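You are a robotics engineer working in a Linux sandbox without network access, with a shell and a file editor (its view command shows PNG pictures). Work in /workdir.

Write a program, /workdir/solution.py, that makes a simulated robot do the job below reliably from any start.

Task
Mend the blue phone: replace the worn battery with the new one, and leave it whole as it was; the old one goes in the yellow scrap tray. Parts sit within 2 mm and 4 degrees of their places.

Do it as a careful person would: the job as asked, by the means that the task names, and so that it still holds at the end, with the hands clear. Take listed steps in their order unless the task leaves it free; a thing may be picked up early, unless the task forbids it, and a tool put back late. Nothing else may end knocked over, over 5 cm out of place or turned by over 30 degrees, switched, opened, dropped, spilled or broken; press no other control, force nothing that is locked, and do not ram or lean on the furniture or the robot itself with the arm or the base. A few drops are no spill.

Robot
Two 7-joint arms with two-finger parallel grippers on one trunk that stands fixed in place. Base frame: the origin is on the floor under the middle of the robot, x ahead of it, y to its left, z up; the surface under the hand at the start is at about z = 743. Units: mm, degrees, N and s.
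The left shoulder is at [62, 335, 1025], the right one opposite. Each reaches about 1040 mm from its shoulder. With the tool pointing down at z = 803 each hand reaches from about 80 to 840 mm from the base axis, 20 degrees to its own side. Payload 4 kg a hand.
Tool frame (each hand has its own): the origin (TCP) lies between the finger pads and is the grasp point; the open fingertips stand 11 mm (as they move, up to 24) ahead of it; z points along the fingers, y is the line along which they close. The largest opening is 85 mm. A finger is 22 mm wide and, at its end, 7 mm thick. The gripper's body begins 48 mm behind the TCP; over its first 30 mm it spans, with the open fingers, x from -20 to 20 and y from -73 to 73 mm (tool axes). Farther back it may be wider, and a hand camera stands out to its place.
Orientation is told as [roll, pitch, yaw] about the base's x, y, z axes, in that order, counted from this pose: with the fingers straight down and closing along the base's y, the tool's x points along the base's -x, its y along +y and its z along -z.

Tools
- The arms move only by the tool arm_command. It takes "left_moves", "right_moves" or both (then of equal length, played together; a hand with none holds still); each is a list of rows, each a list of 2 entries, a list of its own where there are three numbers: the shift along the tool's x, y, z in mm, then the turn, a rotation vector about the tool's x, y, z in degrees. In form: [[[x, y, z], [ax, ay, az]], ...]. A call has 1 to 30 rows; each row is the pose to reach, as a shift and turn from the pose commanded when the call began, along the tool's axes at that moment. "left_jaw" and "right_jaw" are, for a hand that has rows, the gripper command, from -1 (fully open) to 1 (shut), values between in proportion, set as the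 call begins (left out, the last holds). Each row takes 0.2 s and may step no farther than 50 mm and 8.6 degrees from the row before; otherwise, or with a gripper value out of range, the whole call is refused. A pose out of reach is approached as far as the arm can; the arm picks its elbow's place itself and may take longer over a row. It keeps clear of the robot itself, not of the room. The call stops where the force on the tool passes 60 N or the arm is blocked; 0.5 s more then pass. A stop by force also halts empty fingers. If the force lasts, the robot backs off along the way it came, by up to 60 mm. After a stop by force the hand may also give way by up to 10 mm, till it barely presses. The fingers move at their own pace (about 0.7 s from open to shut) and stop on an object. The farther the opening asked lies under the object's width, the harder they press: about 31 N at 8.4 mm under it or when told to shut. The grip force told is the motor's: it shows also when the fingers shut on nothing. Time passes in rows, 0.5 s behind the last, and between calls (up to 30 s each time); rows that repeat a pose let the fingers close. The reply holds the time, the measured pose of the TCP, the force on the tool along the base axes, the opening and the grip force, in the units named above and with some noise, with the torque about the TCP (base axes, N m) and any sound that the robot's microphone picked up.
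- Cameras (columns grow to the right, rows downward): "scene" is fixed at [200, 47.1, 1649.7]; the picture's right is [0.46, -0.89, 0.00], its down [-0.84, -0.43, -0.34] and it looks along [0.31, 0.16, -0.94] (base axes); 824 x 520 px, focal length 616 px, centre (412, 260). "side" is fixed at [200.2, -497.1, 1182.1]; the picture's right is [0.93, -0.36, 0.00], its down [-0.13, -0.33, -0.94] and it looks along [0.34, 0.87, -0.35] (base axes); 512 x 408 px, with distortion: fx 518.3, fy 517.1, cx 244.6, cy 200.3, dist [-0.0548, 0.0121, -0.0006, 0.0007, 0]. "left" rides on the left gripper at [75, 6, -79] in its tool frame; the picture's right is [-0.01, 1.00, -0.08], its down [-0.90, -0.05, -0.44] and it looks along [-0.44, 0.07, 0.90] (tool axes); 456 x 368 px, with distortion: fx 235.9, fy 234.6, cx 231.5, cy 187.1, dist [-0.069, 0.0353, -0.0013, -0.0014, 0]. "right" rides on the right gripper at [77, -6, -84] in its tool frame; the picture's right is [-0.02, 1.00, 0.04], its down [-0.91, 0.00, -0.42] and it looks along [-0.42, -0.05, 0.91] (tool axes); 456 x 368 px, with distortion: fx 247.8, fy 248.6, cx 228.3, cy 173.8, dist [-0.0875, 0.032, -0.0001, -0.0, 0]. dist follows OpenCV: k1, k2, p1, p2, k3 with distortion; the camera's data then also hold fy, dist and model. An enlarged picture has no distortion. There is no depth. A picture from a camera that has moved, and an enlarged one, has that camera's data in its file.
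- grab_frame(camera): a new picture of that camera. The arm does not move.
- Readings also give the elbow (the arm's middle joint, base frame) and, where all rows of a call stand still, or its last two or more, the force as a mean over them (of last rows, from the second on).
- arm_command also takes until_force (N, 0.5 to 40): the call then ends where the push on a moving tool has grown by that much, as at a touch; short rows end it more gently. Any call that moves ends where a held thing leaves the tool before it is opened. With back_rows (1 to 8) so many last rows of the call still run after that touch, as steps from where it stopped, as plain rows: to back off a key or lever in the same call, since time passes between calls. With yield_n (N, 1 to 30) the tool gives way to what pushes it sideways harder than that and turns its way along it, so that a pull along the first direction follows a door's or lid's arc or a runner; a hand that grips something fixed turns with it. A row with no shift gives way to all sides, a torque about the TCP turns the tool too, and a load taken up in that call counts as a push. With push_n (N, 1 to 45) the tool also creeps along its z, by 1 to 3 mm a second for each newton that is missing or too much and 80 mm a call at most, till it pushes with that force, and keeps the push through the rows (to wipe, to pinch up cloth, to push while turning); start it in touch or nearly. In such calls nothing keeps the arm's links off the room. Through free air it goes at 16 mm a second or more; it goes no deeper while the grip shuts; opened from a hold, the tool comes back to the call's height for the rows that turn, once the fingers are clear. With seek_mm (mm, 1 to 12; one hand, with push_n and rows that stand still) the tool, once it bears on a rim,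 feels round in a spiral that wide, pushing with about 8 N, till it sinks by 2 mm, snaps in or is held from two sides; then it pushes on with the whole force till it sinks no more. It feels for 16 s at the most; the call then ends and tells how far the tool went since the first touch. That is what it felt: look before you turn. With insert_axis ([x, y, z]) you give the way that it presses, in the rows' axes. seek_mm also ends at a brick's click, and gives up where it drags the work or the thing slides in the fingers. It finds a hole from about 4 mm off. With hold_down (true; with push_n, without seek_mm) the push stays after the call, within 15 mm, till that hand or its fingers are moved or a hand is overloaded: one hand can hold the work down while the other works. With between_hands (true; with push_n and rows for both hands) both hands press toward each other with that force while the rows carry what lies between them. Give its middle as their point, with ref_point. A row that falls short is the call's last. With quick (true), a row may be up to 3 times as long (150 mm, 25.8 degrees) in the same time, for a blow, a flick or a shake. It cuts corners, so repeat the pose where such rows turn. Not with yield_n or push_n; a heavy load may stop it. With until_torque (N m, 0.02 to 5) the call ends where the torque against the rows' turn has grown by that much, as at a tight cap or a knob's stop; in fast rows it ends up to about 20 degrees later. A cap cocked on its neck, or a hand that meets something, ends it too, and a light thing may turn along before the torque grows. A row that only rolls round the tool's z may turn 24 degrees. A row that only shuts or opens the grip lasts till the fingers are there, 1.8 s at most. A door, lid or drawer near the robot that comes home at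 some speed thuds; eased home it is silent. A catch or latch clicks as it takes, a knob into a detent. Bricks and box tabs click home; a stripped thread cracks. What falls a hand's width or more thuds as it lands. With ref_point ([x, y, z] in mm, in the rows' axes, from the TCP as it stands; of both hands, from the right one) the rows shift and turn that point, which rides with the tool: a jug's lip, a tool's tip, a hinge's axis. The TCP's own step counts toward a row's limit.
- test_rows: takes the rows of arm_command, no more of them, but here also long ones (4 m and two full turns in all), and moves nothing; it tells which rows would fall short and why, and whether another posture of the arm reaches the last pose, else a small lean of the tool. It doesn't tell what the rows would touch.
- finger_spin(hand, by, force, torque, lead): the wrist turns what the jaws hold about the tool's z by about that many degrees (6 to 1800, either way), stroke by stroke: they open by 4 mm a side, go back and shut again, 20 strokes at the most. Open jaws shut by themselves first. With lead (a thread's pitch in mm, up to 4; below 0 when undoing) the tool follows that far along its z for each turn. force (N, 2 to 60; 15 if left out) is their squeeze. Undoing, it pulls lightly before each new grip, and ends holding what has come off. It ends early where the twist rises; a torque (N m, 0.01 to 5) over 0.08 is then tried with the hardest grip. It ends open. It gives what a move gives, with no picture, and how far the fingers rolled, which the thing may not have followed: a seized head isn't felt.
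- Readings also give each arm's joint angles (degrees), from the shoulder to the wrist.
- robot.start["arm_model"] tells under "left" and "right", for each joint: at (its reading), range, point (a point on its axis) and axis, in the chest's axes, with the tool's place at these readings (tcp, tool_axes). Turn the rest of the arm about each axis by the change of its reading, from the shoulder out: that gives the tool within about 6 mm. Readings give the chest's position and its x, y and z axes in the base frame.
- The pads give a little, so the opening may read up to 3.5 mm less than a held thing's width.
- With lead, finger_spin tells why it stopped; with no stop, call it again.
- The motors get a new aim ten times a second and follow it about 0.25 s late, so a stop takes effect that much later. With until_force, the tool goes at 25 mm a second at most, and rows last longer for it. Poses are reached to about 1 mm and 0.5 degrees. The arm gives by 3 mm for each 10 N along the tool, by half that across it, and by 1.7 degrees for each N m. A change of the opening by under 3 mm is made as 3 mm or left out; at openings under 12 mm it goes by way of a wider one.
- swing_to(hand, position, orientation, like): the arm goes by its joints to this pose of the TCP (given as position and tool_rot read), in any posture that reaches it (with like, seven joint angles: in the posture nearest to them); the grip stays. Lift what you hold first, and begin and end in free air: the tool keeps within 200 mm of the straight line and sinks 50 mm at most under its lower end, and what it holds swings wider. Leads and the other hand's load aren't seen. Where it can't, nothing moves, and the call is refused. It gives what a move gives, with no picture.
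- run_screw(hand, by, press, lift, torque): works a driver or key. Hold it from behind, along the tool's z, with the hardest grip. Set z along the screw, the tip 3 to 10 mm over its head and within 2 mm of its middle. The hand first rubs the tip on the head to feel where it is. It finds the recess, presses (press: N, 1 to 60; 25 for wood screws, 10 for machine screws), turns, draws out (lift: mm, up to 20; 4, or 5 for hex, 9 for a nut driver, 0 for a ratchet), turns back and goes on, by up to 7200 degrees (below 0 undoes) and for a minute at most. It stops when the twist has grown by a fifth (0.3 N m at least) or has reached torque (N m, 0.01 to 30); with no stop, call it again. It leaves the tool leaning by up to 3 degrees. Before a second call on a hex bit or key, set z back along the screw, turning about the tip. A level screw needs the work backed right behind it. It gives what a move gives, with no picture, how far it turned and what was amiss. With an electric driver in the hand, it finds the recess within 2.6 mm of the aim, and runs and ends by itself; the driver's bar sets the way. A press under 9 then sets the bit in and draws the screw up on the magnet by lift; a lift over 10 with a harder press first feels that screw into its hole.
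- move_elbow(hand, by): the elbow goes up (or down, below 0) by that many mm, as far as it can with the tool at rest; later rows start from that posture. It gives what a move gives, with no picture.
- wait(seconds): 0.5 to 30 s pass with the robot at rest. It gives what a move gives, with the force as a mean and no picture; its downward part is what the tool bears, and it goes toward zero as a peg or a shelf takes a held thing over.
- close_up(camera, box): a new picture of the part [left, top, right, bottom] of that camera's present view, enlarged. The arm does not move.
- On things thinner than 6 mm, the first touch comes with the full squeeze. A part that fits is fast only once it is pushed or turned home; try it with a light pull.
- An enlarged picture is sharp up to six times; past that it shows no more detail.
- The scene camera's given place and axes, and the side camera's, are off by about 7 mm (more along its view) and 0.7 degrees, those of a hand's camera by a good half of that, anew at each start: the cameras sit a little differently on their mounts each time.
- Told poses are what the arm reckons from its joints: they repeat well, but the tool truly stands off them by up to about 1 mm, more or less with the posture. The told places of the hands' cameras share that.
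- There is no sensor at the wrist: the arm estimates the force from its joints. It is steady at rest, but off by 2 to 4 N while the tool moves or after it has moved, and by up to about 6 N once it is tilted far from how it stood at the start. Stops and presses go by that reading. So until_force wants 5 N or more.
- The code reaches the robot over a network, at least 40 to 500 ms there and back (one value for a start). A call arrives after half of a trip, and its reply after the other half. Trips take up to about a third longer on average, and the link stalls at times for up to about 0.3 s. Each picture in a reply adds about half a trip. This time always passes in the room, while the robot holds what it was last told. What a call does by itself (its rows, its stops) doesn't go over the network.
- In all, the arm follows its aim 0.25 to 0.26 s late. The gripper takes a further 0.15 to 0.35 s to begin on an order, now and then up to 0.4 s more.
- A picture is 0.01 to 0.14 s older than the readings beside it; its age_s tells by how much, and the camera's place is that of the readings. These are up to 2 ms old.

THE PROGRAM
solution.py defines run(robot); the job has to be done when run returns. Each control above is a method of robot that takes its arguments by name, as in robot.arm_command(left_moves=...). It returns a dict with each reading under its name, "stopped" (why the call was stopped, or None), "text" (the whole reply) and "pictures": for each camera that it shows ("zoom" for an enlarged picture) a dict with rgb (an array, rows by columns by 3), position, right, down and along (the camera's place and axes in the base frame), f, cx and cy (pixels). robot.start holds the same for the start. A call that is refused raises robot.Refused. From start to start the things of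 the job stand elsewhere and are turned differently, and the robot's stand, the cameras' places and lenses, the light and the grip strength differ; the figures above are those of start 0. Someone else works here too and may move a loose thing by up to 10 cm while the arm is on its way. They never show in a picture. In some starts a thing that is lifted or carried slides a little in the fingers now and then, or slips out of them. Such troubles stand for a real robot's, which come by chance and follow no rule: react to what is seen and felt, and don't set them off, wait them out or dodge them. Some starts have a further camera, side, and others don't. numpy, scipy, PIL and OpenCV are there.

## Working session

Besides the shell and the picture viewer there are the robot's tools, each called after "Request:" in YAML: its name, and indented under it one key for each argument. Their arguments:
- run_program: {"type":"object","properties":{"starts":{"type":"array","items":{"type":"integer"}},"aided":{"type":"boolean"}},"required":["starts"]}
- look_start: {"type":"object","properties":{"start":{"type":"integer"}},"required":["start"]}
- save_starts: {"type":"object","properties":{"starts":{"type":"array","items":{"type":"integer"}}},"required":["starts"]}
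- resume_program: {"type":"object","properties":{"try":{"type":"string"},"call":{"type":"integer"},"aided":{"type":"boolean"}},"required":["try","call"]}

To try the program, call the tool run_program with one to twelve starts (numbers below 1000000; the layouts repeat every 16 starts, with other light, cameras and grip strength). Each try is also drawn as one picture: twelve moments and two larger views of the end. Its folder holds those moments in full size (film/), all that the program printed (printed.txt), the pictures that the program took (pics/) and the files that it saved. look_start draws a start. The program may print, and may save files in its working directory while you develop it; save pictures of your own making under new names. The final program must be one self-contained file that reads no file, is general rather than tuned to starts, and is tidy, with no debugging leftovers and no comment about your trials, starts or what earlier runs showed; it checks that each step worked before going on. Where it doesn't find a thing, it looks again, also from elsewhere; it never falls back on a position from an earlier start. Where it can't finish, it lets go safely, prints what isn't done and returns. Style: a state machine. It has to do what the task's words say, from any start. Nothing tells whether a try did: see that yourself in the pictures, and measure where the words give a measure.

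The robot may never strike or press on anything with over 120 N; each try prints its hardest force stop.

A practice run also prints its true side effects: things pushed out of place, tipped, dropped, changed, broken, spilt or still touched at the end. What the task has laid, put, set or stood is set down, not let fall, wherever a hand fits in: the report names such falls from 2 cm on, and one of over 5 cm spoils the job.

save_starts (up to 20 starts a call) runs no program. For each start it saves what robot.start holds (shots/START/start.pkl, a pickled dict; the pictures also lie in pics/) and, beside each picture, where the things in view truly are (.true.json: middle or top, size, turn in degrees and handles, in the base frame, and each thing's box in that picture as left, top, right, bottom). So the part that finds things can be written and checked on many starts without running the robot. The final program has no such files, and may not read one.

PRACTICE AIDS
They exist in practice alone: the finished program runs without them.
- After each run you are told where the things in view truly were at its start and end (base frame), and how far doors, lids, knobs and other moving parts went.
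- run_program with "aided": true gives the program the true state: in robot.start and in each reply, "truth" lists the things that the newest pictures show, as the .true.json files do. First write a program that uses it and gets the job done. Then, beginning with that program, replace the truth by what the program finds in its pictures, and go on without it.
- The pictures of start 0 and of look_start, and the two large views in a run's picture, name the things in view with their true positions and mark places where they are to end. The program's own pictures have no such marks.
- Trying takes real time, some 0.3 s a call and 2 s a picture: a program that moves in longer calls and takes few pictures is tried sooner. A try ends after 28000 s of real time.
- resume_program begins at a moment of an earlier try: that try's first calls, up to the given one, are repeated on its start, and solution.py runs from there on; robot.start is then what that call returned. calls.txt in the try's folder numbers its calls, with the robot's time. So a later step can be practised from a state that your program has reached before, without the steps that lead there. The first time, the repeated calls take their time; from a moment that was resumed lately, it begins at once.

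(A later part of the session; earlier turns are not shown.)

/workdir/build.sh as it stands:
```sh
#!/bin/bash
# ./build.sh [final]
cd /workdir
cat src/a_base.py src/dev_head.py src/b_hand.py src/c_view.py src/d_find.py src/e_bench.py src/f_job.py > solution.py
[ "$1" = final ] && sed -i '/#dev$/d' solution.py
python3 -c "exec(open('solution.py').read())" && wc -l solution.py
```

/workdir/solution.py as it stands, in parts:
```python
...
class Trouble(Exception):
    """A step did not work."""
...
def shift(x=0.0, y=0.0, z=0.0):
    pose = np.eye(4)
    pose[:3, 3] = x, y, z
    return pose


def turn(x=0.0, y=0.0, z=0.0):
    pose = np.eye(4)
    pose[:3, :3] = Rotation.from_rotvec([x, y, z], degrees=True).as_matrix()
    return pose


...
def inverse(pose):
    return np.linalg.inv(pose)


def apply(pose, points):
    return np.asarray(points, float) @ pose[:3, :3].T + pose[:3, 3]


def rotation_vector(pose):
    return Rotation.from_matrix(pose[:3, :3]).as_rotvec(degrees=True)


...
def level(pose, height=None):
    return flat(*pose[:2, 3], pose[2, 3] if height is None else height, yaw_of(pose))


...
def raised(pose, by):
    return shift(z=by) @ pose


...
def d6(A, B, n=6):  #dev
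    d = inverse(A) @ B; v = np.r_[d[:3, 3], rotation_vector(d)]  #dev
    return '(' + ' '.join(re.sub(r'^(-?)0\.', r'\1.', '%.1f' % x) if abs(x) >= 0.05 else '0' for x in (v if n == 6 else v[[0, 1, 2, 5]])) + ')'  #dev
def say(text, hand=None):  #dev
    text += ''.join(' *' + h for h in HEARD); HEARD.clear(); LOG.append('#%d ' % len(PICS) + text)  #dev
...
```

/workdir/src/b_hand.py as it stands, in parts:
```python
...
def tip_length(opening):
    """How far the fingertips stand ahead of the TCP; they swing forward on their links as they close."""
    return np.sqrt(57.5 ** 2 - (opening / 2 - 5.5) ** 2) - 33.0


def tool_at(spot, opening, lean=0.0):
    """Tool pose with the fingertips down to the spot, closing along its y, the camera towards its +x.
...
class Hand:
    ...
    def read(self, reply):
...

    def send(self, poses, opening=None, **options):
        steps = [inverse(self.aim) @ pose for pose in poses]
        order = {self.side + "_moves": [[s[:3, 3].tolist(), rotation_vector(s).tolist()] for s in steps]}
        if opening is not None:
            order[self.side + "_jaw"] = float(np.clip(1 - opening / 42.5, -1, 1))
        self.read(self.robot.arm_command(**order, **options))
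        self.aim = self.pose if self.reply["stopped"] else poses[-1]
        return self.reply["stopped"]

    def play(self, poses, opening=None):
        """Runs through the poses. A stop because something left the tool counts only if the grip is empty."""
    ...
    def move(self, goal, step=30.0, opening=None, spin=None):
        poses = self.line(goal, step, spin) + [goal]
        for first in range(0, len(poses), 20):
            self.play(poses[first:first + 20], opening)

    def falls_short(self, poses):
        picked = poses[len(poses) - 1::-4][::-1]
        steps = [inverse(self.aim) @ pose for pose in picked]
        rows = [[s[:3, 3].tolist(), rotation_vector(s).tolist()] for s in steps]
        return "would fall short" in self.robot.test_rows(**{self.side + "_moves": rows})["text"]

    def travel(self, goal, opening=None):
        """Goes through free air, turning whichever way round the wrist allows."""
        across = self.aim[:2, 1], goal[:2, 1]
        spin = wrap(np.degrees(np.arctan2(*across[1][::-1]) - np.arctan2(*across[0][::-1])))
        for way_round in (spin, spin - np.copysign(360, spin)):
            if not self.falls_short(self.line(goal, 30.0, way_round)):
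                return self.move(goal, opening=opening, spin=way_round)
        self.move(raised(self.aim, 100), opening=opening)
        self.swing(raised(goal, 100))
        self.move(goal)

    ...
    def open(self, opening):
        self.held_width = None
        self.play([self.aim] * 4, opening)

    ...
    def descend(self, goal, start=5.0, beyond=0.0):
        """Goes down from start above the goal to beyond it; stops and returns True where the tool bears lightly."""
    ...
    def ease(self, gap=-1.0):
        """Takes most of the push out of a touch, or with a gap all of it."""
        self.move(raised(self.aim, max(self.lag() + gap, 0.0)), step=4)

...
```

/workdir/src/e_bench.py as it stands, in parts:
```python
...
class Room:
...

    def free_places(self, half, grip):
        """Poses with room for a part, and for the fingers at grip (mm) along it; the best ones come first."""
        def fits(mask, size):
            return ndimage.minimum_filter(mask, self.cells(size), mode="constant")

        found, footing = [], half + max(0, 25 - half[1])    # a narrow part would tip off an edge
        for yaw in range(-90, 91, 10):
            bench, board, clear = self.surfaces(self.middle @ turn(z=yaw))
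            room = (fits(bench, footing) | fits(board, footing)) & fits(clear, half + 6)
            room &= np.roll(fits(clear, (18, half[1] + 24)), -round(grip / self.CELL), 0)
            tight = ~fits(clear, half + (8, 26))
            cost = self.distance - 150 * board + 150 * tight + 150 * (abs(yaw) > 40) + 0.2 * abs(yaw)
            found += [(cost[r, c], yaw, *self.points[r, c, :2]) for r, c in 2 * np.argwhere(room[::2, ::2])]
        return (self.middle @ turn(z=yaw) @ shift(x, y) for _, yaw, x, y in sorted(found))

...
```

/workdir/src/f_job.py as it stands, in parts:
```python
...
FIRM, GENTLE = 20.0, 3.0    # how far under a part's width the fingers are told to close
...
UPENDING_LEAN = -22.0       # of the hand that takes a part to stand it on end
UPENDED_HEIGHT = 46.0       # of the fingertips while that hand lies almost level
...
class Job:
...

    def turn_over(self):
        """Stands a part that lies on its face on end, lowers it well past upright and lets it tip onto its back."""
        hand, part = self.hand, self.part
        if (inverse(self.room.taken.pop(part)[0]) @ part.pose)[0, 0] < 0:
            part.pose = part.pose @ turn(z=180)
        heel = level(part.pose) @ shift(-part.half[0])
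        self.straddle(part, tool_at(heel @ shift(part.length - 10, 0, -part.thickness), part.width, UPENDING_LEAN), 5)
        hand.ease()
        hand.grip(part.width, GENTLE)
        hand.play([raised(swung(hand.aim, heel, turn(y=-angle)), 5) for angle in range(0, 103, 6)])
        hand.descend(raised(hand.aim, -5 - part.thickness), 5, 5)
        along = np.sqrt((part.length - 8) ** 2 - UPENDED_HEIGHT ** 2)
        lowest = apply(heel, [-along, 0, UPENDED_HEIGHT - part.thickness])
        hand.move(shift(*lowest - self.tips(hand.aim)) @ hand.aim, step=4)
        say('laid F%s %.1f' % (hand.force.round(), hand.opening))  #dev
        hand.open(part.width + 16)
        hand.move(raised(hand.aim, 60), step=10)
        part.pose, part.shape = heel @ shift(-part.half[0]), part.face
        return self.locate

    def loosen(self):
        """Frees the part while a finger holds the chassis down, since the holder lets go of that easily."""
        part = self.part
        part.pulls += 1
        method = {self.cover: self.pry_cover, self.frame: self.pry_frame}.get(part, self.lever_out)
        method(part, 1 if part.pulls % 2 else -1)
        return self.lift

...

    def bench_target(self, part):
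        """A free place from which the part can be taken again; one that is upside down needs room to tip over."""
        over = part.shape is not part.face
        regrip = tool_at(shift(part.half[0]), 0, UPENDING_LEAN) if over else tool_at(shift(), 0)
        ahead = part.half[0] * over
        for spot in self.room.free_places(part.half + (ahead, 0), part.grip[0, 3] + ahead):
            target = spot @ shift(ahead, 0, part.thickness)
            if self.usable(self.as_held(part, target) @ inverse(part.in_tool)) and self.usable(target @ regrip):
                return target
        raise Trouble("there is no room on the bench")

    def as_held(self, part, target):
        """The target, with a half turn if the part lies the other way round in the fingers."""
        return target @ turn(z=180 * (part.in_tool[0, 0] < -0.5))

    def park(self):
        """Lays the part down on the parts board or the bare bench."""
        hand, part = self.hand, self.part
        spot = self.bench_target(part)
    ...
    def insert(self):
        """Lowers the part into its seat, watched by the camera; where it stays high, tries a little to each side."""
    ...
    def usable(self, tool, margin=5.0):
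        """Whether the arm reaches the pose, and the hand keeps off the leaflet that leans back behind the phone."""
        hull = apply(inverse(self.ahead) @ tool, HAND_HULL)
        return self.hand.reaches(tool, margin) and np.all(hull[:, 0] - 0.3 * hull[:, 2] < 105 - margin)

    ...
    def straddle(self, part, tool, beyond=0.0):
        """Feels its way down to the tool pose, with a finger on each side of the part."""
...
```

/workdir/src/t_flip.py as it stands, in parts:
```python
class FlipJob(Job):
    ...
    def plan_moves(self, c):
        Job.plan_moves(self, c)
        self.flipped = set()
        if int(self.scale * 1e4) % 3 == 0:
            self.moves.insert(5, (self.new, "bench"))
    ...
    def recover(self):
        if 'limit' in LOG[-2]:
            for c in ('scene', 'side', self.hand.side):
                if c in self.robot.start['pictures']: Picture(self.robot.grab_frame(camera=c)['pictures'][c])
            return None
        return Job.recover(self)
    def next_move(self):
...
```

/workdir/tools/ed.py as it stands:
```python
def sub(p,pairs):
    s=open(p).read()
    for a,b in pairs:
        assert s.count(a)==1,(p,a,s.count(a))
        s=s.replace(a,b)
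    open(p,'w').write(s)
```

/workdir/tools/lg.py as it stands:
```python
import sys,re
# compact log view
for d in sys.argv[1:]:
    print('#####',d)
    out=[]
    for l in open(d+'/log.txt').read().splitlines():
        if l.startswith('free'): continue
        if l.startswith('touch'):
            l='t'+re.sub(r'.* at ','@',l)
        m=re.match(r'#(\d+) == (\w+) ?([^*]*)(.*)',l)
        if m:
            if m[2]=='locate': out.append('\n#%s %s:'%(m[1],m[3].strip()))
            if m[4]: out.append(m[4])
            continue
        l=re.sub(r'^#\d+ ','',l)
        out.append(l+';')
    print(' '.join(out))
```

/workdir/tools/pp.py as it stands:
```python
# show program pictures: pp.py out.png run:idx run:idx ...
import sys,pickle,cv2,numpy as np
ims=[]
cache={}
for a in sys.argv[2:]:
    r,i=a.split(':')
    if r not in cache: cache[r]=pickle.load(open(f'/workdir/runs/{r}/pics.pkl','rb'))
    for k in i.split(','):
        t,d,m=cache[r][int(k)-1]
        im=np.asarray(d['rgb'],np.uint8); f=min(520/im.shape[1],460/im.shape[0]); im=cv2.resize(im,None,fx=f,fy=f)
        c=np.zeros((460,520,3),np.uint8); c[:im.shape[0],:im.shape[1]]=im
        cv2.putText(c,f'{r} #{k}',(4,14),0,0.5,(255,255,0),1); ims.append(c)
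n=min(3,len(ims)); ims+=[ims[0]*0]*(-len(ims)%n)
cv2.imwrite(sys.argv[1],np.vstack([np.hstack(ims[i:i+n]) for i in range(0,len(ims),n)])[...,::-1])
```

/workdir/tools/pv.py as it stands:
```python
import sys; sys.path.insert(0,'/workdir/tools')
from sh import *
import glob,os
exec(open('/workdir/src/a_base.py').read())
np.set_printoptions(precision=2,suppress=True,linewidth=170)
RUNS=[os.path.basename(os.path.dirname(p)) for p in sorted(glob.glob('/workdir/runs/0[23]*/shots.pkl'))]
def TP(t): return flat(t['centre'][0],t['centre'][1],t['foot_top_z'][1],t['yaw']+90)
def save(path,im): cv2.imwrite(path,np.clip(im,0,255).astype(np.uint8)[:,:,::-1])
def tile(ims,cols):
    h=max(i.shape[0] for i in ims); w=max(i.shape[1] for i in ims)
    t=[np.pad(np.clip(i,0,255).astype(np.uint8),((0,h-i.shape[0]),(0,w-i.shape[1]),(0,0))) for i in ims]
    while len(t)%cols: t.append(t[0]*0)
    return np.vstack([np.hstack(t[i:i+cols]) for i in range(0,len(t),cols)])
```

```bash
cd /workdir && n=$(grep -n "out of reach" runs/047_start11/trace.txt | head -1 | cut -d: -f1); sed -n "$((n-4)),$((n+12))p" runs/047_start11/trace.txt | sed 's/\. / /g; s/\.\]/]/g; s/  */ /g' | cut -c1-420; grep -c "out of reach" runs/047_start*/trace.txt
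```

```text
r L48 p[546 24 763] r[ -0 -22 82] e[ 353 -189 1291] j[ 27 51 -0 90 -35 32 -96] F[ 0 -0 5] w24 
r L49 p[546 24 763] r[ -0 -22 82] e[ 353 -188 1292] j[ 27 51 -0 90 -35 32 -96] F[1 1 1] w24 
r L49 p[546 24 764] r[ -0 -22 82] e[ 353 -189 1292] j[ 27 51 -0 90 -35 32 -96] F[ 0 -0 1] w14 
r L50 p[552 67 828] r[ 0 24 82] e[ 344 -29 1099] j[ 48 79 27 9 -11 111 -138] F[-0 -1 1] w14 
right hand out of reach, approached as far as the arm can: row 9 (row 9: the arm is stretched; short by 3.0 mm and 2.0 degrees)
r L50 p[551 68 828] r[ 0 24 82] e[ 352 -33 1081] j[ 46 82 27 3 -11 115 -139] F[ 0 -0 0] w14 
r L50 p[551 69 825] r[ 0 24 82] e[ 354 -34 1077] j[ 46 82 23 2 -8 115 -139] F[-1 -0 -1] w14 
r L50 p[552 70 825] r[ 0 24 82] e[ 353 -33 1080] j[ 46 82 24 2 -8 114 -139] F[-2 -0 1] w14 
right hand out of reach, approached as far as the arm can: row 1 (row 1: joint 4 at its end (1 is at the shoulder); short by 4.0 mm and 2.0 degrees)
r L50 p[551 70 824] r[ 0 24 82] e[ 353 -33 1077] j[ 46 82 24 2 -8 115 -139] F[-1 -0 1] w14 
r L50 p[551 72 823] r[-0 24 82] e[ 353 -32 1076] j[ 46 83 25 2 -9 115 -139] F[-1 -0 1] w14 
r L50 p[551 71 824] r[-0 24 82] e[ 353 -33 1076] j[ 46 83 25 1 -9 115 -139] F[-1 -0 0] w14 
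r L51 p[550 72 824] r[-0 24 82] e[ 353 -32 1076] j[ 46 83 25 1 -9 115 -139] F[-2 -0 1] w14 
right hand out of reach, approached as far as the arm can: row 1 (row 1: joint 4 at its end (1 is at the shoulder); short by 3.0 mm and 0.0 degrees)
r L52 p[551 72 824] r[-0 24 82] e[ 353 -32 1076] j[ 46 83 25 1 -9 115 -139] F[-2 -0 1] w30 
r L52 p[541 21 854] r[-0 24 82] e[ 306 -35 1197] j[ 51 66 26 38 -7 96 -133] F[-2 2 -1] w30 
r L52 p[541 21 854] r[-0 24 82] e[ 307 -35 1196] j[ 51 66 26 38 -7 96 -133] F[-2 2 -1] w30 
runs/047_start1/trace.txt:0
runs/047_start11/trace.txt:3
runs/047_start13/trace.txt:3
```

```bash
cd /workdir && python3 - <<'E'
import sys; sys.path.insert(0,'tools')
from ed import sub
sub('src/b_hand.py',[
('''        self.aim = self.pose if self.reply["stopped"] else poses[-1]
        return self.reply["stopped"]
''','''        fell_short = "out of reach" in self.reply["text"]
        self.aim = self.pose if self.reply["stopped"] or fell_short else poses[-1]
        if fell_short: say('SHORT %s' % d6(poses[-1], self.pose))  #dev
        if fell_short and self.is_off(poses[-1]):
            raise Trouble("the arm does not reach that far")
        return self.reply["stopped"]

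    def is_off(self, pose):
        miss = inverse(pose) @ self.pose
        return np.linalg.norm(miss[:3, 3]) > 6 or np.linalg.norm(rotation_vector(miss)) > 4
'''),
('''    def falls_short(self, poses):
        picked = poses[len(poses) - 1::-4][::-1]
        steps = [inverse(self.aim) @ pose for pose in picked]
        rows = [[s[:3, 3].tolist(), rotation_vector(s).tolist()] for s in steps]
        return "would fall short" in self.robot.test_rows(**{self.side + "_moves": rows})["text"]
''','''    def falls_short(self, poses):
        return "would fall short" in self.robot.test_rows(**self.rows(poses[::-4][::-1]))["text"]
'''),
('''    def send(self, poses, opening=None, **options):
        steps = [inverse(self.aim) @ pose for pose in poses]
        order = {self.side + "_moves": [[s[:3, 3].tolist(), rotation_vector(s).tolist()] for s in steps]}
''','''    def rows(self, poses):
        steps = [inverse(self.aim) @ pose for pose in poses]
        return {self.side + "_moves": [[step[:3, 3].tolist(), rotation_vector(step).tolist()] for step in steps]}

    def send(self, poses, opening=None, **options):
        order = self.rows(poses)
'''),
('''        across = self.aim[:2, 1], goal[:2, 1]
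''','''        if self.is_off(self.aim):
            say('RESYNC %s' % d6(self.aim, self.pose))  #dev
            self.aim = self.pose
        across = self.aim[:2, 1], goal[:2, 1]
'''),
])
s=open('src/f_job.py').read()
a=s.index('    def turn_over(self):'); b=s.index('    def loosen(self):')
s=s[:a]+'''    def upending(self, part, pose):
        """The tool's way as it takes one end of the part and swings the other end through underneath."""
        heel = level(pose) @ shift(-part.half[0])
        grip = tool_at(shift(part.length - 10, 0, -part.thickness), part.width, UPENDING_LEAN)
        way = [heel @ shift(part.length * share ** 2, 0, 5 * (share > 0)) @ turn(y=-102 * share) @ grip
               for share in np.linspace(0, 1, 20)]
        along = part.length - np.sqrt((part.length - 8) ** 2 - UPENDED_HEIGHT ** 2)
        tips = apply(way[-1], [0, 0, tip_length(part.width)])
        return way + [shift(*apply(heel, [along, 0, UPENDED_HEIGHT - part.thickness]) - tips) @ way[-1]]

    def turn_over(self):
        """Stands a part that lies on its face on end, lowers it well past upright and lets it tip onto its back."""
        hand, part = self.hand, self.part
        if (inverse(self.room.taken.pop(part)[0]) @ part.pose)[0, 0] < 0:
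            part.pose = part.pose @ turn(z=180)
        grip, *swing, lowered = self.upending(part, part.pose)
        self.straddle(part, grip, 5)
        hand.ease()
        hand.grip(part.width, GENTLE)
        part.in_tool = inverse(hand.pose) @ part.pose
        hand.play(swing)
        hand.descend(raised(hand.aim, -5 - part.thickness), 5, 5)
        hand.move(lowered, step=4)
        say('laid F%s %.1f' % (hand.force.round(), hand.opening))  #dev
        hand.open(part.width + 16)
        hand.move(raised(hand.aim, 60), step=10)
        part.in_tool, part.shape = None, part.face
        return self.locate

'''+s[b:]
a=s.index('    def bench_target(self, part):'); b=s.index('    def as_held(self')
s=s[:a]+'''    def bench_target(self, part):
        """A free place from which the part can be taken again, or turned over if it is upside down."""
        over = part.shape is not part.face
        for spot in self.room.free_places(part.half, [part.grip[0, 3]] + [part.half[0]] * over):
            target = raised(spot, part.thickness)
            if self.usable(self.as_held(part, target) @ inverse(part.in_tool)) and self.usable(tool_at(target, 0)):
                if not over or self.can_upend(part, target):
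                    return target
        raise Trouble("there is no room on the bench")

    def can_upend(self, part, pose):
        """Whether the hand can come down almost level there, on the robot's side and clear of the phone."""
        way = self.upending(part, pose)
        body = apply(inverse(self.phone) @ way[-1], [[0, 0, -back] for back in (50, 150, 250)])
        return (np.all(np.any(np.abs(body[:, :2]) > (140, 100), 1)) and body[2, 0] < body[0, 0] - 60
                and all(self.usable(tool) for tool in way[::4]) and not self.hand.falls_short(way))

'''+s[b:]
open('src/f_job.py','w').write(s)
sub('src/e_bench.py',[
('''    def free_places(self, half, grip):
        """Poses with room for a part, and for the fingers at grip (mm) along it; the best ones come first."""
''','''    def free_places(self, half, grips):
        """Poses with room for a part, and for the fingers at the grips (mm) along it; the best ones come first."""
'''),
('''            room &= np.roll(fits(clear, (18, half[1] + 24)), -round(grip / self.CELL), 0)
''','''            for grip in grips:
                room &= np.roll(fits(clear, (18, half[1] + 24)), -round(grip / self.CELL), 0)
''')])
sub('src/t_flip.py',[("if int(self.scale * 1e4) % 3 == 0:","if int(self.scale * 1e4) % 2 == 0:"),("            return None\n","")])
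E
./build.sh && cat src/t_flip.py >> solution.py
```

```text
1438 solution.py
```

Request:
run_program:
  starts: [1,2,11,13,8,6]
  aided: true

```text
start 1: the program ran to its end; ended at 1065 s after 1017 calls; force stops 0; side effects: none; picture: runs/048_start1/film.png
truly, at the start (base frame, mm): new battery middle [435.0, 90.0, 762.0], turned -83.0 degrees; phone chassis middle [595.0, 164.0, 774.0], turned -88.0 degrees; blue back cover middle [595.0, 164.0, 778.0], turned -88.0 degrees; scrap top [637.0, 5.0, 750.0], turned -98.0 degrees; blue parts board middle [562.0, 360.0, 750.0], turned -89.0 degrees; small battery board middle [426.0, 56.0, 753.0], turned -99.0 degrees; yellow scrap tray middle [637.0, 5.0, 759.0], turned -98.0 degrees; blue cleaning caddy middle [553.0, -323.0, 767.0], turned -88.0 degrees; white keymat middle [501.0, 590.0, 763.0], turned -73.0 degrees; leaflet middle [830.0, 180.0, 884.0], turned -92.0 degrees; clear screen lens middle [565.0, 609.0, 761.0], turned -73.0 degrees
truly, at the end (base frame, mm): new battery middle [585.0, 163.0, 776.0], turned -88.0 degrees; phone chassis middle [595.0, 164.0, 774.0], turned -88.0 degrees; amber flex link middle [585.0, 164.0, 777.0], turned -88.0 degrees; blue back cover middle [595.0, 164.0, 778.0], turned -87.0 degrees; worn battery middle [635.0, 5.0, 753.0], turned -98.0 degrees; scrap top [636.0, 5.0, 751.0], turned -98.0 degrees; small battery board middle [426.0, 56.0, 753.0], turned -99.0 degrees; blue parts board middle [562.0, 360.0, 750.0], turned -89.0 degrees; yellow scrap tray middle [636.0, 5.0, 759.0], turned -98.0 degrees; blue cleaning caddy middle [553.0, -323.0, 767.0], turned -88.0 degrees; leaflet middle [830.0, 180.0, 884.0], turned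 -92.0 degrees; white spray bottle middle [686.0, -514.0, 799.0], turned -81.0 degrees
the whole phone came up with the back cover; putting it back
looking for the flex link
pick: the fingers find no room beside the flex link
pick: the fingers find no room beside the flex link
The battery is replaced, the phone is closed and the worn battery lies in the tray.

start 2: the program ran to its end; ended at 1096 s after 887 calls; force stops 0; side effects: none; picture: runs/048_start2/film.png
truly, at the start (base frame, mm): new battery middle [465.0, -47.0, 752.0], turned 111.0 degrees; phone chassis middle [570.0, 108.0, 765.0], turned -90.0 degrees; blue back cover middle [570.0, 108.0, 768.0], turned -90.0 degrees; scrap top [621.0, -27.0, 740.0], turned -78.0 degrees; small battery board middle [471.0, -84.0, 743.0], turned -77.0 degrees; blue parts board middle [545.0, 346.0, 739.0], turned -56.0 degrees; yellow scrap tray middle [621.0, -27.0, 748.0], turned -78.0 degrees; leaflet middle [806.0, 185.0, 871.0], turned -92.0 degrees; blue cleaning caddy middle [471.0, -368.0, 755.0], turned -90.0 degrees
truly, at the end (base frame, mm): new battery middle [560.0, 109.0, 766.0], turned -91.0 degrees; phone chassis middle [570.0, 108.0, 765.0], turned -90.0 degrees; amber flex link middle [560.0, 109.0, 767.0], turned -91.0 degrees; blue back cover middle [570.0, 108.0, 768.0], turned -90.0 degrees; worn battery middle [622.0, -25.0, 742.0], turned 102.0 degrees; scrap top [620.0, -28.0, 740.0], turned -78.0 degrees; small battery board middle [471.0, -84.0, 743.0], turned -77.0 degrees; yellow scrap tray middle [620.0, -28.0, 748.0], turned -78.0 degrees; blue parts board middle [545.0, 346.0, 739.0], turned -56.0 degrees; blue cleaning caddy middle [471.0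, -368.0, 755.0], turned -90.0 degrees; white spray bottle middle [661.0, -529.0, 792.0], turned -90.0 degrees; leaflet middle [806.0, 185.0, 871.0], turned -92.0 degrees; small wooden rack middle [631.0, -597.0, 775.0], turned -90.0 degrees
looking for the flex link
The battery is replaced, the phone is closed and the worn battery lies in the tray.

start 11: the program ran to its end; ended at 1233 s after 977 calls; force stops 0; side effects: none; picture: runs/048_start11/film.png
truly, at the start (base frame, mm): new battery middle [723.0, -322.0, 753.0], turned 81.0 degrees; phone chassis middle [713.0, -130.0, 766.0], turned -98.0 degrees; blue back cover middle [713.0, -130.0, 770.0], turned -98.0 degrees; scrap top [587.0, -270.0, 740.0], turned 71.0 degrees; blue parts board middle [724.0, 87.0, 740.0], turned -66.0 degrees; yellow scrap tray middle [587.0, -270.0, 749.0], turned 71.0 degrees; blue cleaning caddy middle [586.0, -602.0, 756.0], turned -98.0 degrees; small display middle [716.0, 294.0, 751.0], turned -147.0 degrees; clear screen lens middle [680.0, 350.0, 751.0], turned -147.0 degrees; small battery board middle [730.0, -295.0, 743.0], turned 75.0 degrees
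truly, at the end (base frame, mm): new battery middle [704.0, -128.0, 768.0], turned -98.0 degrees; phone chassis middle [713.0, -130.0, 766.0], turned -98.0 degrees; amber flex link middle [558.0, -395.0, 739.0], turned 102.0 degrees; black inner frame middle [679.0, -422.0, 740.0], turned -108.0 degrees; blue back cover middle [577.0, -22.0, 741.0], turned -58.0 degrees; worn battery middle [587.0, -270.0, 743.0], turned -108.0 degrees; scrap top [587.0, -270.0, 740.0], turned 71.0 degrees; yellow scrap tray middle [587.0, -270.0, 749.0], turned 71.0 degrees; blue cleaning caddy middle [586.0, -602.0, 756.0], turned -98.0 degrees; small battery board middle [730.0, -295.0, 743.0], turned 75.0 degrees; white keymat middle [644.0, 406.0, 753.0], turned -147.0 degrees
looking for the flex link
looking for the new battery
next_move: the new battery is not to be found
looking for the new battery
pick: the fingers find no room beside the flex link
locate: the arm does not reach that far
locate: the arm does not reach that far
locate: the arm does not reach that far
locate: the arm does not reach that far
locate: the arm does not reach that far
locate: the arm does not reach that far
locate: the arm does not reach that far
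locate: the arm does not reach that far
locate: the arm does not reach that far
locate: the arm does not reach that far
locate: the arm does not reach that far
locate: the arm does not reach that far
Not done: flex link to the seat, inner frame to the seat, back cover to the seat
give_up: the arm does not reach that far

start 13: the program ran to its end; ended at 1177 s after 1082 calls; force stops 0; side effects: none; picture: runs/048_start13/film.png
truly, at the start (base frame, mm): new battery middle [525.0, -65.0, 765.0], turned 118.0 degrees; phone chassis middle [638.0, 53.0, 779.0], turned -89.0 degrees; blue back cover middle [638.0, 53.0, 782.0], turned -89.0 degrees; scrap top [661.0, -100.0, 753.0], turned -88.0 degrees; blue parts board middle [604.0, 258.0, 752.0], turned -114.0 degrees; small battery board middle [536.0, -97.0, 756.0], turned -79.0 degrees; yellow scrap tray middle [661.0, -100.0, 762.0], turned -88.0 degrees; blue cleaning caddy middle [597.0, -460.0, 769.0], turned -65.0 degrees; white keymat middle [609.0, 500.0, 765.0], turned -37.0 degrees; silver arrow pad middle [546.0, 543.0, 765.0], turned -37.0 degrees; clear screen lens middle [648.0, 550.0, 763.0], turned -37.0 degrees
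truly, at the end (base frame, mm): new battery middle [628.0, 52.0, 780.0], turned -89.0 degrees; phone chassis middle [638.0, 53.0, 779.0], turned -89.0 degrees; amber flex link middle [628.0, 53.0, 781.0], turned -89.0 degrees; black inner frame middle [638.0, 53.0, 781.0], turned -89.0 degrees; blue back cover middle [638.0, 53.0, 782.0], turned -89.0 degrees; worn battery middle [662.0, -98.0, 756.0], turned -88.0 degrees; scrap top [661.0, -100.0, 753.0], turned -88.0 degrees; small battery board middle [536.0, -97.0, 756.0], turned -79.0 degrees; yellow scrap tray middle [661.0, -100.0, 762.0], turned -88.0 degrees; blue parts board middle [604.0, 258.0, 752.0], turned -114.0 degrees; blue cleaning caddy middle [597.0, -460.0, 769.0], turned -65.0 degrees; leaflet middle [895.0, 17.0, 884.0], turned -95.0 degrees
looking for the flex link
looking for the new battery
The battery is replaced, the phone is closed and the worn battery lies in the tray.

start 8: the program ran to its end; ended at 2580 s after 2004 calls; force stops 0; side effects: none; picture: runs/048_start8/film.png
truly, at the start (base frame, mm): new battery middle [786.0, -45.0, 750.0], turned -120.0 degrees; phone chassis middle [697.0, 68.0, 763.0], turned -78.0 degrees; blue back cover middle [697.0, 68.0, 767.0], turned -78.0 degrees; scrap top [601.0, -116.0, 738.0], turned -46.0 degrees; blue parts board middle [619.0, 241.0, 737.0], turned 60.0 degrees; white keymat middle [635.0, 494.0, 750.0], turned -32.0 degrees; silver arrow pad middle [567.0, 532.0, 750.0], turned -32.0 degrees; clear screen lens middle [669.0, 547.0, 748.0], turned -32.0 degrees; yellow scrap tray middle [601.0, -116.0, 747.0], turned -46.0 degrees; wide parts board middle [604.0, 588.0, 740.0], turned -32.0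 degrees; red front cover middle [617.0, 612.0, 743.0], turned -32.0 degrees; small display middle [702.0, 601.0, 748.0], turned -32.0 degrees; green main board middle [554.0, 651.0, 748.0], turned -32.0 degrees; leaflet middle [927.0, 149.0, 862.0], turned -69.0 degrees
truly, at the end (base frame, mm): new battery middle [688.0, 66.0, 765.0], turned -78.0 degrees; phone chassis middle [697.0, 68.0, 763.0], turned -78.0 degrees; amber flex link middle [687.0, 66.0, 766.0], turned 101.0 degrees; black inner frame middle [697.0, 68.0, 766.0], turned -79.0 degrees; blue back cover middle [697.0, 68.0, 767.0], turned -79.0 degrees; worn battery middle [600.0, -114.0, 740.0], turned -46.0 degrees; scrap top [601.0, -116.0, 738.0], turned -46.0 degrees; yellow scrap tray middle [601.0, -116.0, 747.0], turned -46.0 degrees; blue parts board middle [619.0, 241.0, 737.0], turned 60.0 degrees; small battery board middle [785.0, -78.0, 740.0], turned -96.0 degrees; leaflet middle [927.0, 149.0, 862.0], turned -69.0 degrees
looking for the flex link
looking for the new battery
pick: the part is not between the fingers
pick: the part is not between the fingers
looking for the new battery
looking for the new battery
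locate: the new battery is not to be found
looking for the new battery
turn_over: the part is not between the fingers
looking for the new battery
locate: the new battery is not to be found
looking for the new battery
locate: the new battery is not to be found
looking for the new battery
locate: the new battery is not to be found
looking for the new battery
locate: the new battery is not to be found
looking for the new battery
locate: the new battery is not to be found
looking for the new battery
locate: the new battery is not to be found
looking for the new battery
locate: the new battery is not to be found
looking for the new battery
looking for the new battery
pick: the part is not between the fingers
The battery is replaced, the phone is closed and the worn battery lies in the tray.

start 6: the program ran to its end; ended at 1498 s after 1158 calls; force stops 0; side effects: none; picture: runs/048_start6/film.png
truly, at the start (base frame, mm): new battery middle [478.0, 132.0, 759.0], turned -119.0 degrees; phone chassis middle [579.0, 258.0, 771.0], turned -79.0 degrees; blue back cover middle [579.0, 258.0, 775.0], turned -79.0 degrees; scrap top [652.0, 98.0, 749.0], turned -93.0 degrees; blue parts board middle [567.0, 463.0, 748.0], turned -125.0 degrees; small display middle [532.0, 682.0, 759.0], turned -100.0 degrees; clear screen lens middle [466.0, 693.0, 759.0], turned -100.0 degrees; white keymat middle [399.0, 705.0, 761.0], turned -100.0 degrees; small battery board middle [466.0, 97.0, 751.0], turned -106.0 degrees; red front cover middle [508.0, 763.0, 755.0], turned -100.0 degrees; wide parts board middle [478.0, 766.0, 751.0], turned -100.0 degrees; silver arrow pad middle [408.0, 780.0, 761.0], turned -100.0 degrees; leaflet middle [833.0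, 223.0, 880.0], turned -81.0 degrees; yellow scrap tray middle [652.0, 98.0, 757.0], turned -93.0 degrees
truly, at the end (base frame, mm): new battery middle [570.0, 256.0, 773.0], turned -79.0 degrees; phone chassis middle [579.0, 258.0, 771.0], turned -79.0 degrees; amber flex link middle [570.0, 257.0, 774.0], turned -79.0 degrees; black inner frame middle [579.0, 258.0, 774.0], turned -79.0 degrees; blue back cover middle [579.0, 258.0, 775.0], turned -79.0 degrees; worn battery middle [650.0, 97.0, 751.0], turned 87.0 degrees; scrap top [652.0, 98.0, 749.0], turned -93.0 degrees; small battery board middle [466.0, 97.0, 751.0], turned -106.0 degrees; yellow scrap tray middle [652.0, 98.0, 757.0], turned -93.0 degrees; blue parts board middle [567.0, 463.0, 748.0], turned -125.0 degrees; leaflet middle [833.0, 223.0, 880.0], turned -81.0 degrees
the whole phone came up with the inner frame; putting it back
looking for the flex link
looking for the new battery
The battery is replaced, the phone is closed and the worn battery lies in the tray.
```

```bash
cd /workdir && grep -c "SHORT\|RESYNC" runs/048*/log.txt; python3 tools/lg.py runs/048_start11 | cut -c1-480 | sed -n '5p;9,20p'; n=$(grep -n "out of reach" runs/048_start11/trace.txt | head -1 | cut -d: -f1); sed -n "$((n-5)),$((n+4))p" runs/048_start11/trace.txt | sed 's/\. / /g; s/\.\]/]/g; s/  */ /g' | cut -c1-260; python3 tools/lg.py runs/048_start8 | cut -c1-400 | sed -n '9,30p'
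```

```text
runs/048_start1/log.txt:1
runs/048_start11/log.txt:13
runs/048_start13/log.txt:0
runs/048_start2/log.txt:0
runs/048_start6/log.txt:0
runs/048_start8/log.txt:1
#16 flex link>bench: seat (-.1 .1 .1 0 0 0); t@0.2 F5; grip 0.0 90N; lever F2 *pop; held (-.8 .2 -.6 .4 .6 -.5); rest 1.00 (.2 -.8 -.1 0); t@0.1 F5; released (.1 -.7 -.2 .1 -.1 .1); TESTFLIP; t@1.0 F6; grip 0.0 23N; t@0.4 F11; laid F[-1. -2.  2.] 14.4; search None; search 1.00 (-166.5 -38.4 -32.1 .3 -5.9 1.4); FLIPPED True; 
#35 new battery>bench: grip 0.5 25N; held (-.5 0 -1.0 .5 .1 .3); t@1.2 F4; released (.5 .1 -1.1 .1 .1 0); TESTFLIP; t@-0.3 F6; grip 0.5 27N; t@-0.2 F4; laid F[ 4. -0.  8.] 41.6; search None; search 0.92 (-137.4 -298.6 -26.0 1.0 -.9 18.7); search None; search 0.95 (-139.0 -297.7 -31.7 -1.7 -.6 18.6); search None; search 1.00 (-137.6 -301.3 -27.8 1.8 2.2 19.1); search None; search 1.00 (-157.2 -287.5 -27.7 -1.9 1.2 18.6); search None; search 0.81 (-153.2 -243.1 -11.2 1.1 1.1 16
#51 new battery>bench: search None; search 0.99 (-138.3 -297.6 -29.7 -2.2 -3.4 18.8); grip 0.5 28N; NOT SEEN HELD; held (-.4 .6 -.4 0 -.2 0); NOT SEEN HELD; t@1.0 F4; released (0 .7 -.1 0 0 -.4); 
#57 new battery>seat: t@-1.2 F4; grip 0.5 30N; t@1.0 F6; laid F[-0. -2.  6.] 41.6; 
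#58 new battery>seat: grip 0.5 27N; held (-.6 .2 .4 0 -.2 .2); t@0.6 F5; insert (.3 0 .9 0 -.1 -.3); press F21 (0 -.1 -.5 .1); opened 2.0 1N; released (0 -.1 -.6 0 .1 .1); sits (.3 .3 .3 0 0 -.1); t@0.3 F6; press F50 (0 0 -.3 0); sits (.4 .3 .1 0 0 -.1); 
#65 flex link>seat: t@1.7 F6; TROUBLE the fingers find no room beside the flex link; 
#66 flex link>seat: t@0.3 F6; grip 0.0 27N; held (93.5 1.6 -8.1 -9.0 .1 -178.9); t@-0.2 F6; released (.7 .1 -.4 0 -.2 .6); 
#70 flex link>seat: t@2.0 F7; grip 0.0 27N; t@2.3 F6; laid F[ 1. -0.  0.] 14.4; 
#71 flex link>seat: SHORT (-96.3 .8 19.1 -.1 .2 -.2); TROUBLE the arm does not reach that far; 
#71 flex link>seat: SHORT (-96.7 -.5 16.5 .1 0 0); TROUBLE the arm does not reach that far; 
#71 flex link>seat: SHORT (-97.4 .3 16.8 0 0 0); TROUBLE the arm does not reach that far; 
#71 flex link>seat: SHORT (-96.6 -.8 16.4 0 .1 0); TROUBLE the arm does not reach that far; 
#71 flex link>seat: SHORT (-97.3 1.0 17.0 .3 .3 .1); TROUBLE the arm does not reach that far; 
r L163 p[ 503 -406 786] r[ 0 80 -167] e[ 219 -719 1031] j[-67 90 -22 139 58 -78 53] F[ 1 -0 0] w14 
r L164 p[ 503 -406 786] r[ 1 80 -168] e[ 220 -719 1028] j[-67 90 -22 139 58 -79 54] F[ 1 -0 0] w30 
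r L164 p[ 502 -406 847] r[ 1 80 -167] e[ 113 -747 1015] j[-82 92 -44 145 42 -59 70] F[ 1 -0 -0] w30 
r L165 p[ 502 -406 846] r[ 1 80 -167] e[ 113 -747 1014] j[-82 92 -44 145 42 -59 70] F[ 1 -0 -1] w30 
r L165 p[ 503 -406 847] r[ 1 80 -167] e[ 74 -747 969] j[-87 98 -51 145 35 -53 80] F[-0 -2 -2] w85 
right hand out of reach, approached as far as the arm can: row 1 (row 1: joint 4 at its end (1 is at the shoulder); short by 23.0 mm and 0.0 degrees)
r L169 p[ 503 -406 848] r[ 1 80 -167] e[ 74 -747 969] j[-87 98 -51 145 35 -53 80] F[ 0 -1 -2] w85 
r L169 p[ 503 -406 849] r[ 1 80 -167] e[ 68 -746 963] j[-88 99 -53 145 34 -51 82] F[ 0 -1 -2] w85 
right hand out of reach, approached as far as the arm can: row 1 (row 1: joint 4 at its end (1 is at the shoulder); short by 23.0 mm and 0.0 degrees)
r L173 p[ 503 -406 849] r[ 1 80 -167] e[ 68 -746 963] j[-88 99 -53 145 34 -51 82] F[ 0 -1 -2] w85 
#35 new battery>bench: grip 0.3 24N; held (8.3 -.2 5.6 -.3 -24.3 0); t@1.0 F6; released (-.2 -.3 -.7 0 -.1 0); TESTFLIP; t@-1.1 F6; grip 0.3 23N; t@0.6 F7; laid F[ 0. -3.  2.] 41.2; search None; search 0.98 (-181.7 -37.5 -29.5 -.4 3.1 12.5); FLIPPED True; 
#43 new battery>seat: grip -2.5 0N; lost z762 w38.4 None; TROUBLE the part is not between the fingers; 
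#44 new battery>seat: grip -3.3 0N; lost z762 w37.6 None; TROUBLE the part is not between the fingers; 
#45 new battery>seat: search None; search 0.98 (-182.1 -37.4 -28.2 .5 -3.0 12.2); t@-0.7 F4; drag (-17.2 38.3 0 0) F[ 3. -5.  9.]; 
#48 new battery>seat: RESYNC (-.8 -3.0 7.1 .6 -.3 -.1); grip 0.2 18N; held (-.3 -.4 -3.6 -.9 -.2 89.9); t@0.3 F7; released (0 .9 .8 .2 -.1 .1); 
#52 new battery>seat: search None; search 0.97 (-165.9 226.1 -28.8 -1.4 5.9 20.4); search None; search 1.00 (-166.8 227.6 -31.2 -1.7 .5 19.9); search None; search 0.93 (-168.0 222.7 -26.2 .7 2.3 20.5); search None; search 1.00 (-184.0 230.7 -35.6 1.6 .2 20.4); search None; search 0.90 (-162.5 220.7 -24.6 0 0 19.8); TROUBLE the new battery is not to be found; 
#63 new battery>seat: search 0.75 (-74.7 62.7 26.0 .2 10.4 -.2); search 0.99 (-165.7 226.2 -28.9 .2 6.2 20.4); t@-0.3 F2; grip -2.5 0N; lost z762 w38.4 None; TROUBLE the part is not between the fingers; 
#66 new battery>seat: search 0.75 (-68.6 44.0 10.5 19.8 -4.2 4.5); search 0.99 (-166.6 226.1 -28.6 -1.0 -6.2 20.1); search None; search 1.00 (-166.7 228.0 -30.7 -1.7 1.1 19.7); search None; search 0.93 (-167.9 223.2 -26.4 1.4 2.5 20.9); search None; search 1.00 (-184.1 231.4 -36.5 2.0 -.1 20.6); search None; search 0.90 (-162.5 220.8 -24.5 0 0 19.8); TROUBLE the new battery is not to be found; 
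#79 new battery>seat: search None; search 0.99 (-165.9 226.4 -28.9 1.0 4.7 20.3); search None; search 1.00 (-166.7 227.7 -31.2 -2.3 -.7 20.3); search None; search 0.98 (-167.6 223.4 -27.4 1.9 1.7 20.8); search None; search 1.00 (-184.1 231.4 -36.5 2.0 -.1 20.6); search None; search 0.90 (-162.5 220.7 -24.4 0 0 19.8); TROUBLE the new battery is not to be found; 
#91 new battery>seat: search 0.73 (-69.8 52.0 14.4 -4.7 -.9 -1.8); search 0.99 (-165.8 226.4 -30.0 .6 1.8 20.2); search None; search 1.00 (-166.8 227.8 -31.0 -2.1 .4 20.0); search None; search 0.99 (-167.6 223.1 -27.1 1.3 2.0 20.7); search None; search 1.00 (-184.1 231.4 -36.5 2.1 -.2 20.6); search None; search 0.90 (-162.6 220.8 -24.5 0 0 19.8); TROUBLE the new battery is not to be found; 
#103 new battery>seat: search None; search 1.00 (-166.4 226.1 -30.1 1.6 -2.6 20.0); search None; search 1.00 (-166.9 227.9 -30.7 -1.5 -.2 20.3); search None; search 0.97 (-167.6 223.3 -27.9 1.9 1.7 20.6); search None; search 1.00 (-184.1 231.2 -36.2 2.0 0 20.6); search None; search 0.90 (-162.5 220.9 -24.6 0 0 19.8); TROUBLE the new battery is not to be found; 
#114 new battery>seat: search 0.75 (-67.2 38.8 7.0 24.0 -7.9 4.6); search 0.97 (-165.8 226.1 -29.6 .4 4.1 20.5); search None; search 1.00 (-167.0 228.0 -30.4 -1.4 -.2 20.2); search None; search 0.98 (-167.6 223.1 -27.3 2.1 2.3 20.7); search None; search 1.00 (-184.1 231.4 -36.5 2.1 -.1 20.6); search None; search 0.90 (-162.5 221.2 -24.7 0 0 19.8); TROUBLE the new battery is not to be found; 
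#126 new battery>seat: search None; search 0.98 (-165.7 226.4 -28.7 .2 5.3 20.3); search None; search 1.00 (-166.9 227.7 -31.3 -1.8 -.1 20.2); search None; search 0.94 (-167.8 223.1 -26.8 1.7 2.3 21.0); search None; search 1.00 (-184.1 231.4 -36.7 2.1 -.2 20.5); search None; search 0.90 (-162.5 220.9 -24.6 0 0 19.8); TROUBLE the new battery is not to be found; 
#137 new battery>seat: search 0.77 (-67.1 38.2 7.5 24.4 -10.8 3.8); search 0.98 (-166.3 226.3 -29.1 1.8 -4.2 20.2); search None; search 1.00 (-166.5 227.8 -30.6 -1.5 .3 20.1); search None; search 0.98 (-167.5 223.3 -27.5 1.4 1.8 20.8); search None; search 1.00 (-184.1 231.2 -36.2 2.0 -.1 20.6); search None; search 0.90 (-162.5 221.2 -24.7 0 0 19.7); TROUBLE the new battery is not to be found; 
#149 new battery>seat: search None; search 1.00 (-165.7 226.4 -28.6 -.2 6.7 20.5); grip 0.3 23N; NOT SEEN HELD; held (.3 -.1 0 0 0 .1); NOT SEEN HELD; t@0.6 F5; released None; 
#155 new battery>seat: search 0.75 (-67.8 40.1 6.5 27.5 -6.2 6.0); search 1.00 (-166.8 225.8 -28.7 2.6 -5.7 20.4); search None; search 1.00 (-166.9 227.2 -31.3 -1.5 -.4 20.4); search None; search 0.99 (-168.0 223.0 -26.8 2.1 2.3 20.9); search None; search 1.00 (-184.3 229.5 -33.8 1.0 1.2 21.5); search None; search 0.90 (-162.5 222.2 -25.3 0 0 20.1); t@-1.8 F6; grip 0.3 25N; t@0.7 F6; laid F[ 0. -2
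#169 new battery>seat: grip 0.3 22N; held (-.3 .2 -.4 -.2 -.2 0); t@1.3 F1; insert (.1 -.2 1.2 .1 .1 -.2); press F22 (0 0 -1.0 0); opened 2.3 0N; released (.6 0 -.8 -.1 -.1 .1); sits (.3 -.2 .4 0 0 -.1); t@-0.0 F4; press F50 (-.1 0 -.3 0); sits (.2 -.3 .4 0 0 -.1); 
#177 flex link>seat: t@0.0 F8; grip -2.7 0N; lost z761 w11.6 None; TROUBLE the part is not between the fingers; 
#179 flex link>seat: t@1.1 F6; grip 0.1 18N; held (92.8 .9 -7.1 -8.9 .5 -179.3); t@-3.3 F8; released (-1.7 .1 2.8 .3 .2 .1); 
#183 flex link>seat: t@2.3 F6; grip 0.1 20N; t@3.5 F8; laid F[ 2. -4.  1.] 14.4; 
#184 flex link>seat: t@-1.0 F10; grip 0.1 24N; held (-.3 -.8 0 -1.4 -.2 .2); t@-0.2 F4; insert (.3 -.4 1.3 .5 -1.6 -.3); opened 1.9 0N; released (-.2 -.4 -.2 -.6 1.4 -.9); sits (0 -.6 1.4 0 0 -1.4); t@-0.1 F7; press F21 (-.5 .4 -1.5 -.1) *snap; press F52 (0 0 -.6 0); sits (-.2 -.7 .2 0 0 -1.4); 
#191 inner frame>seat: grip 0.2 18N; held (-.2 .1 .6 .3 .2 .5); t@1.8 F4; insert (.3 -.3 1.5 0 .3 .2); press F20 (.2 -.5 -.2 -.1); opened 2.3 1N; released (-.3 -.5 .1 0 -.3 -1.3); sits (-.3 -.8 1.8 0 0 -1.1); t@-0.6 F3; press F37 (-.6 .2 -1.6 .1) *snap; press F50 (0 .1 -.6 0); sits (-.2 -.5 .5 0 0 -.9); 
```

```bash
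cd /workdir && python3 tools/pp.py v/a.png 048_start8:43,44,53,55 048_start11:41,43; cat tools/pc.py; cat tools/bk.py 2>/dev/null | head -30
```

```text
exec(open('/workdir/tools/pv.py').read())
for f in ('dev_head','b_hand','c_view','d_find','e_bench'): exec(open(f'/workdir/src/{f}.py').read())
import time
def draw(sg,shape,s):
    im=cv2.resize(sg.picture.rgb,None,fx=1.5,fy=1.5); px=sg.picture.pixels(apply(sg.pose,shape.points*s))*1.5
    ok=np.zeros(len(px),bool); ok[np.flatnonzero(sg.edges.used)[np.abs(sg.edges.misses(sg.picture.camera,sg.pose,s))<0.8]]=True
    for p,o in zip(px,ok): cv2.circle(im,(int(p[0]),int(p[1])),1,(0,255,0) if o else (255,0,0),-1)
    return im
def d6(A,B):
    d=inverse(A)@B; return np.r_[d[:3,3],rotation_vector(d)]
exec(open('/workdir/tools/pc.py').read())
import re
ims=[]
def get(r,k):
    P=pickle.load(open(f'/workdir/runs/{r}/pics.pkl','rb')); L=open(f'/workdir/runs/{r}/log.txt').read()
    return Picture(P[k-1][1],P[k-1][2]),float(re.search(r'cal s([\d.]+)',L)[1])
for r,ks,g in (('037_start0',(33,34,35,36),flat(500,300,758,0)),('037_start15',(21,22,23,24),flat(480,100,750,0)),('036_start12',(29,),flat(560,-140,760,0)),('036_start103',(40,),flat(650,100,762,0)),('037_start12',(41,),flat(560,-40,760,0))):
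    for k in ks:
        pic,s=get(r,k); a=search_lying(pic,BACK_SHAPE,s,g,260,90,(0.96,1.02,1.1))
        print(r,k,a and (d6(np.eye(4),a.pose),round(a.support,2)))
for r,k,sh,g,b in (('037_start12',41,NEW_SHAPE,flat(516,12,752,0),744),('037_start9',29,NEW_SHAPE,flat(750,140,740,0),732),('036_start12',29,WORN_SHAPE,flat(566,-146,752,0),744),('036_start103',40,LINK_SHAPE,flat(670,184,752,0),747)):
    pic,s=get(r,k); a=search_lying(pic,sh,s,g,60,90,(0.96,1.02)); p=level(a.pose,b); half=np.array([31,20] if sh is not LINK_SHAPE else [45,7])*s
    w=way_out(pic,p,half); im=pic.plan(p,(200,200),1.0)[0].copy(); m=cv2.resize(surfaces(pic,p,(200,200),3.0)[0].astype(np.uint8),im.shape[:2])>0
    im[m]=im[m]*0.7+(0,70,0); cv2.arrowedLine(im,(200,200),(int(200+w[1]),int(200+w[0])),(255,0,0),2); ims.append(im[::-1,::-1][50:350,50:350])
save('/tmp/a.png',tile(ims,4))
```

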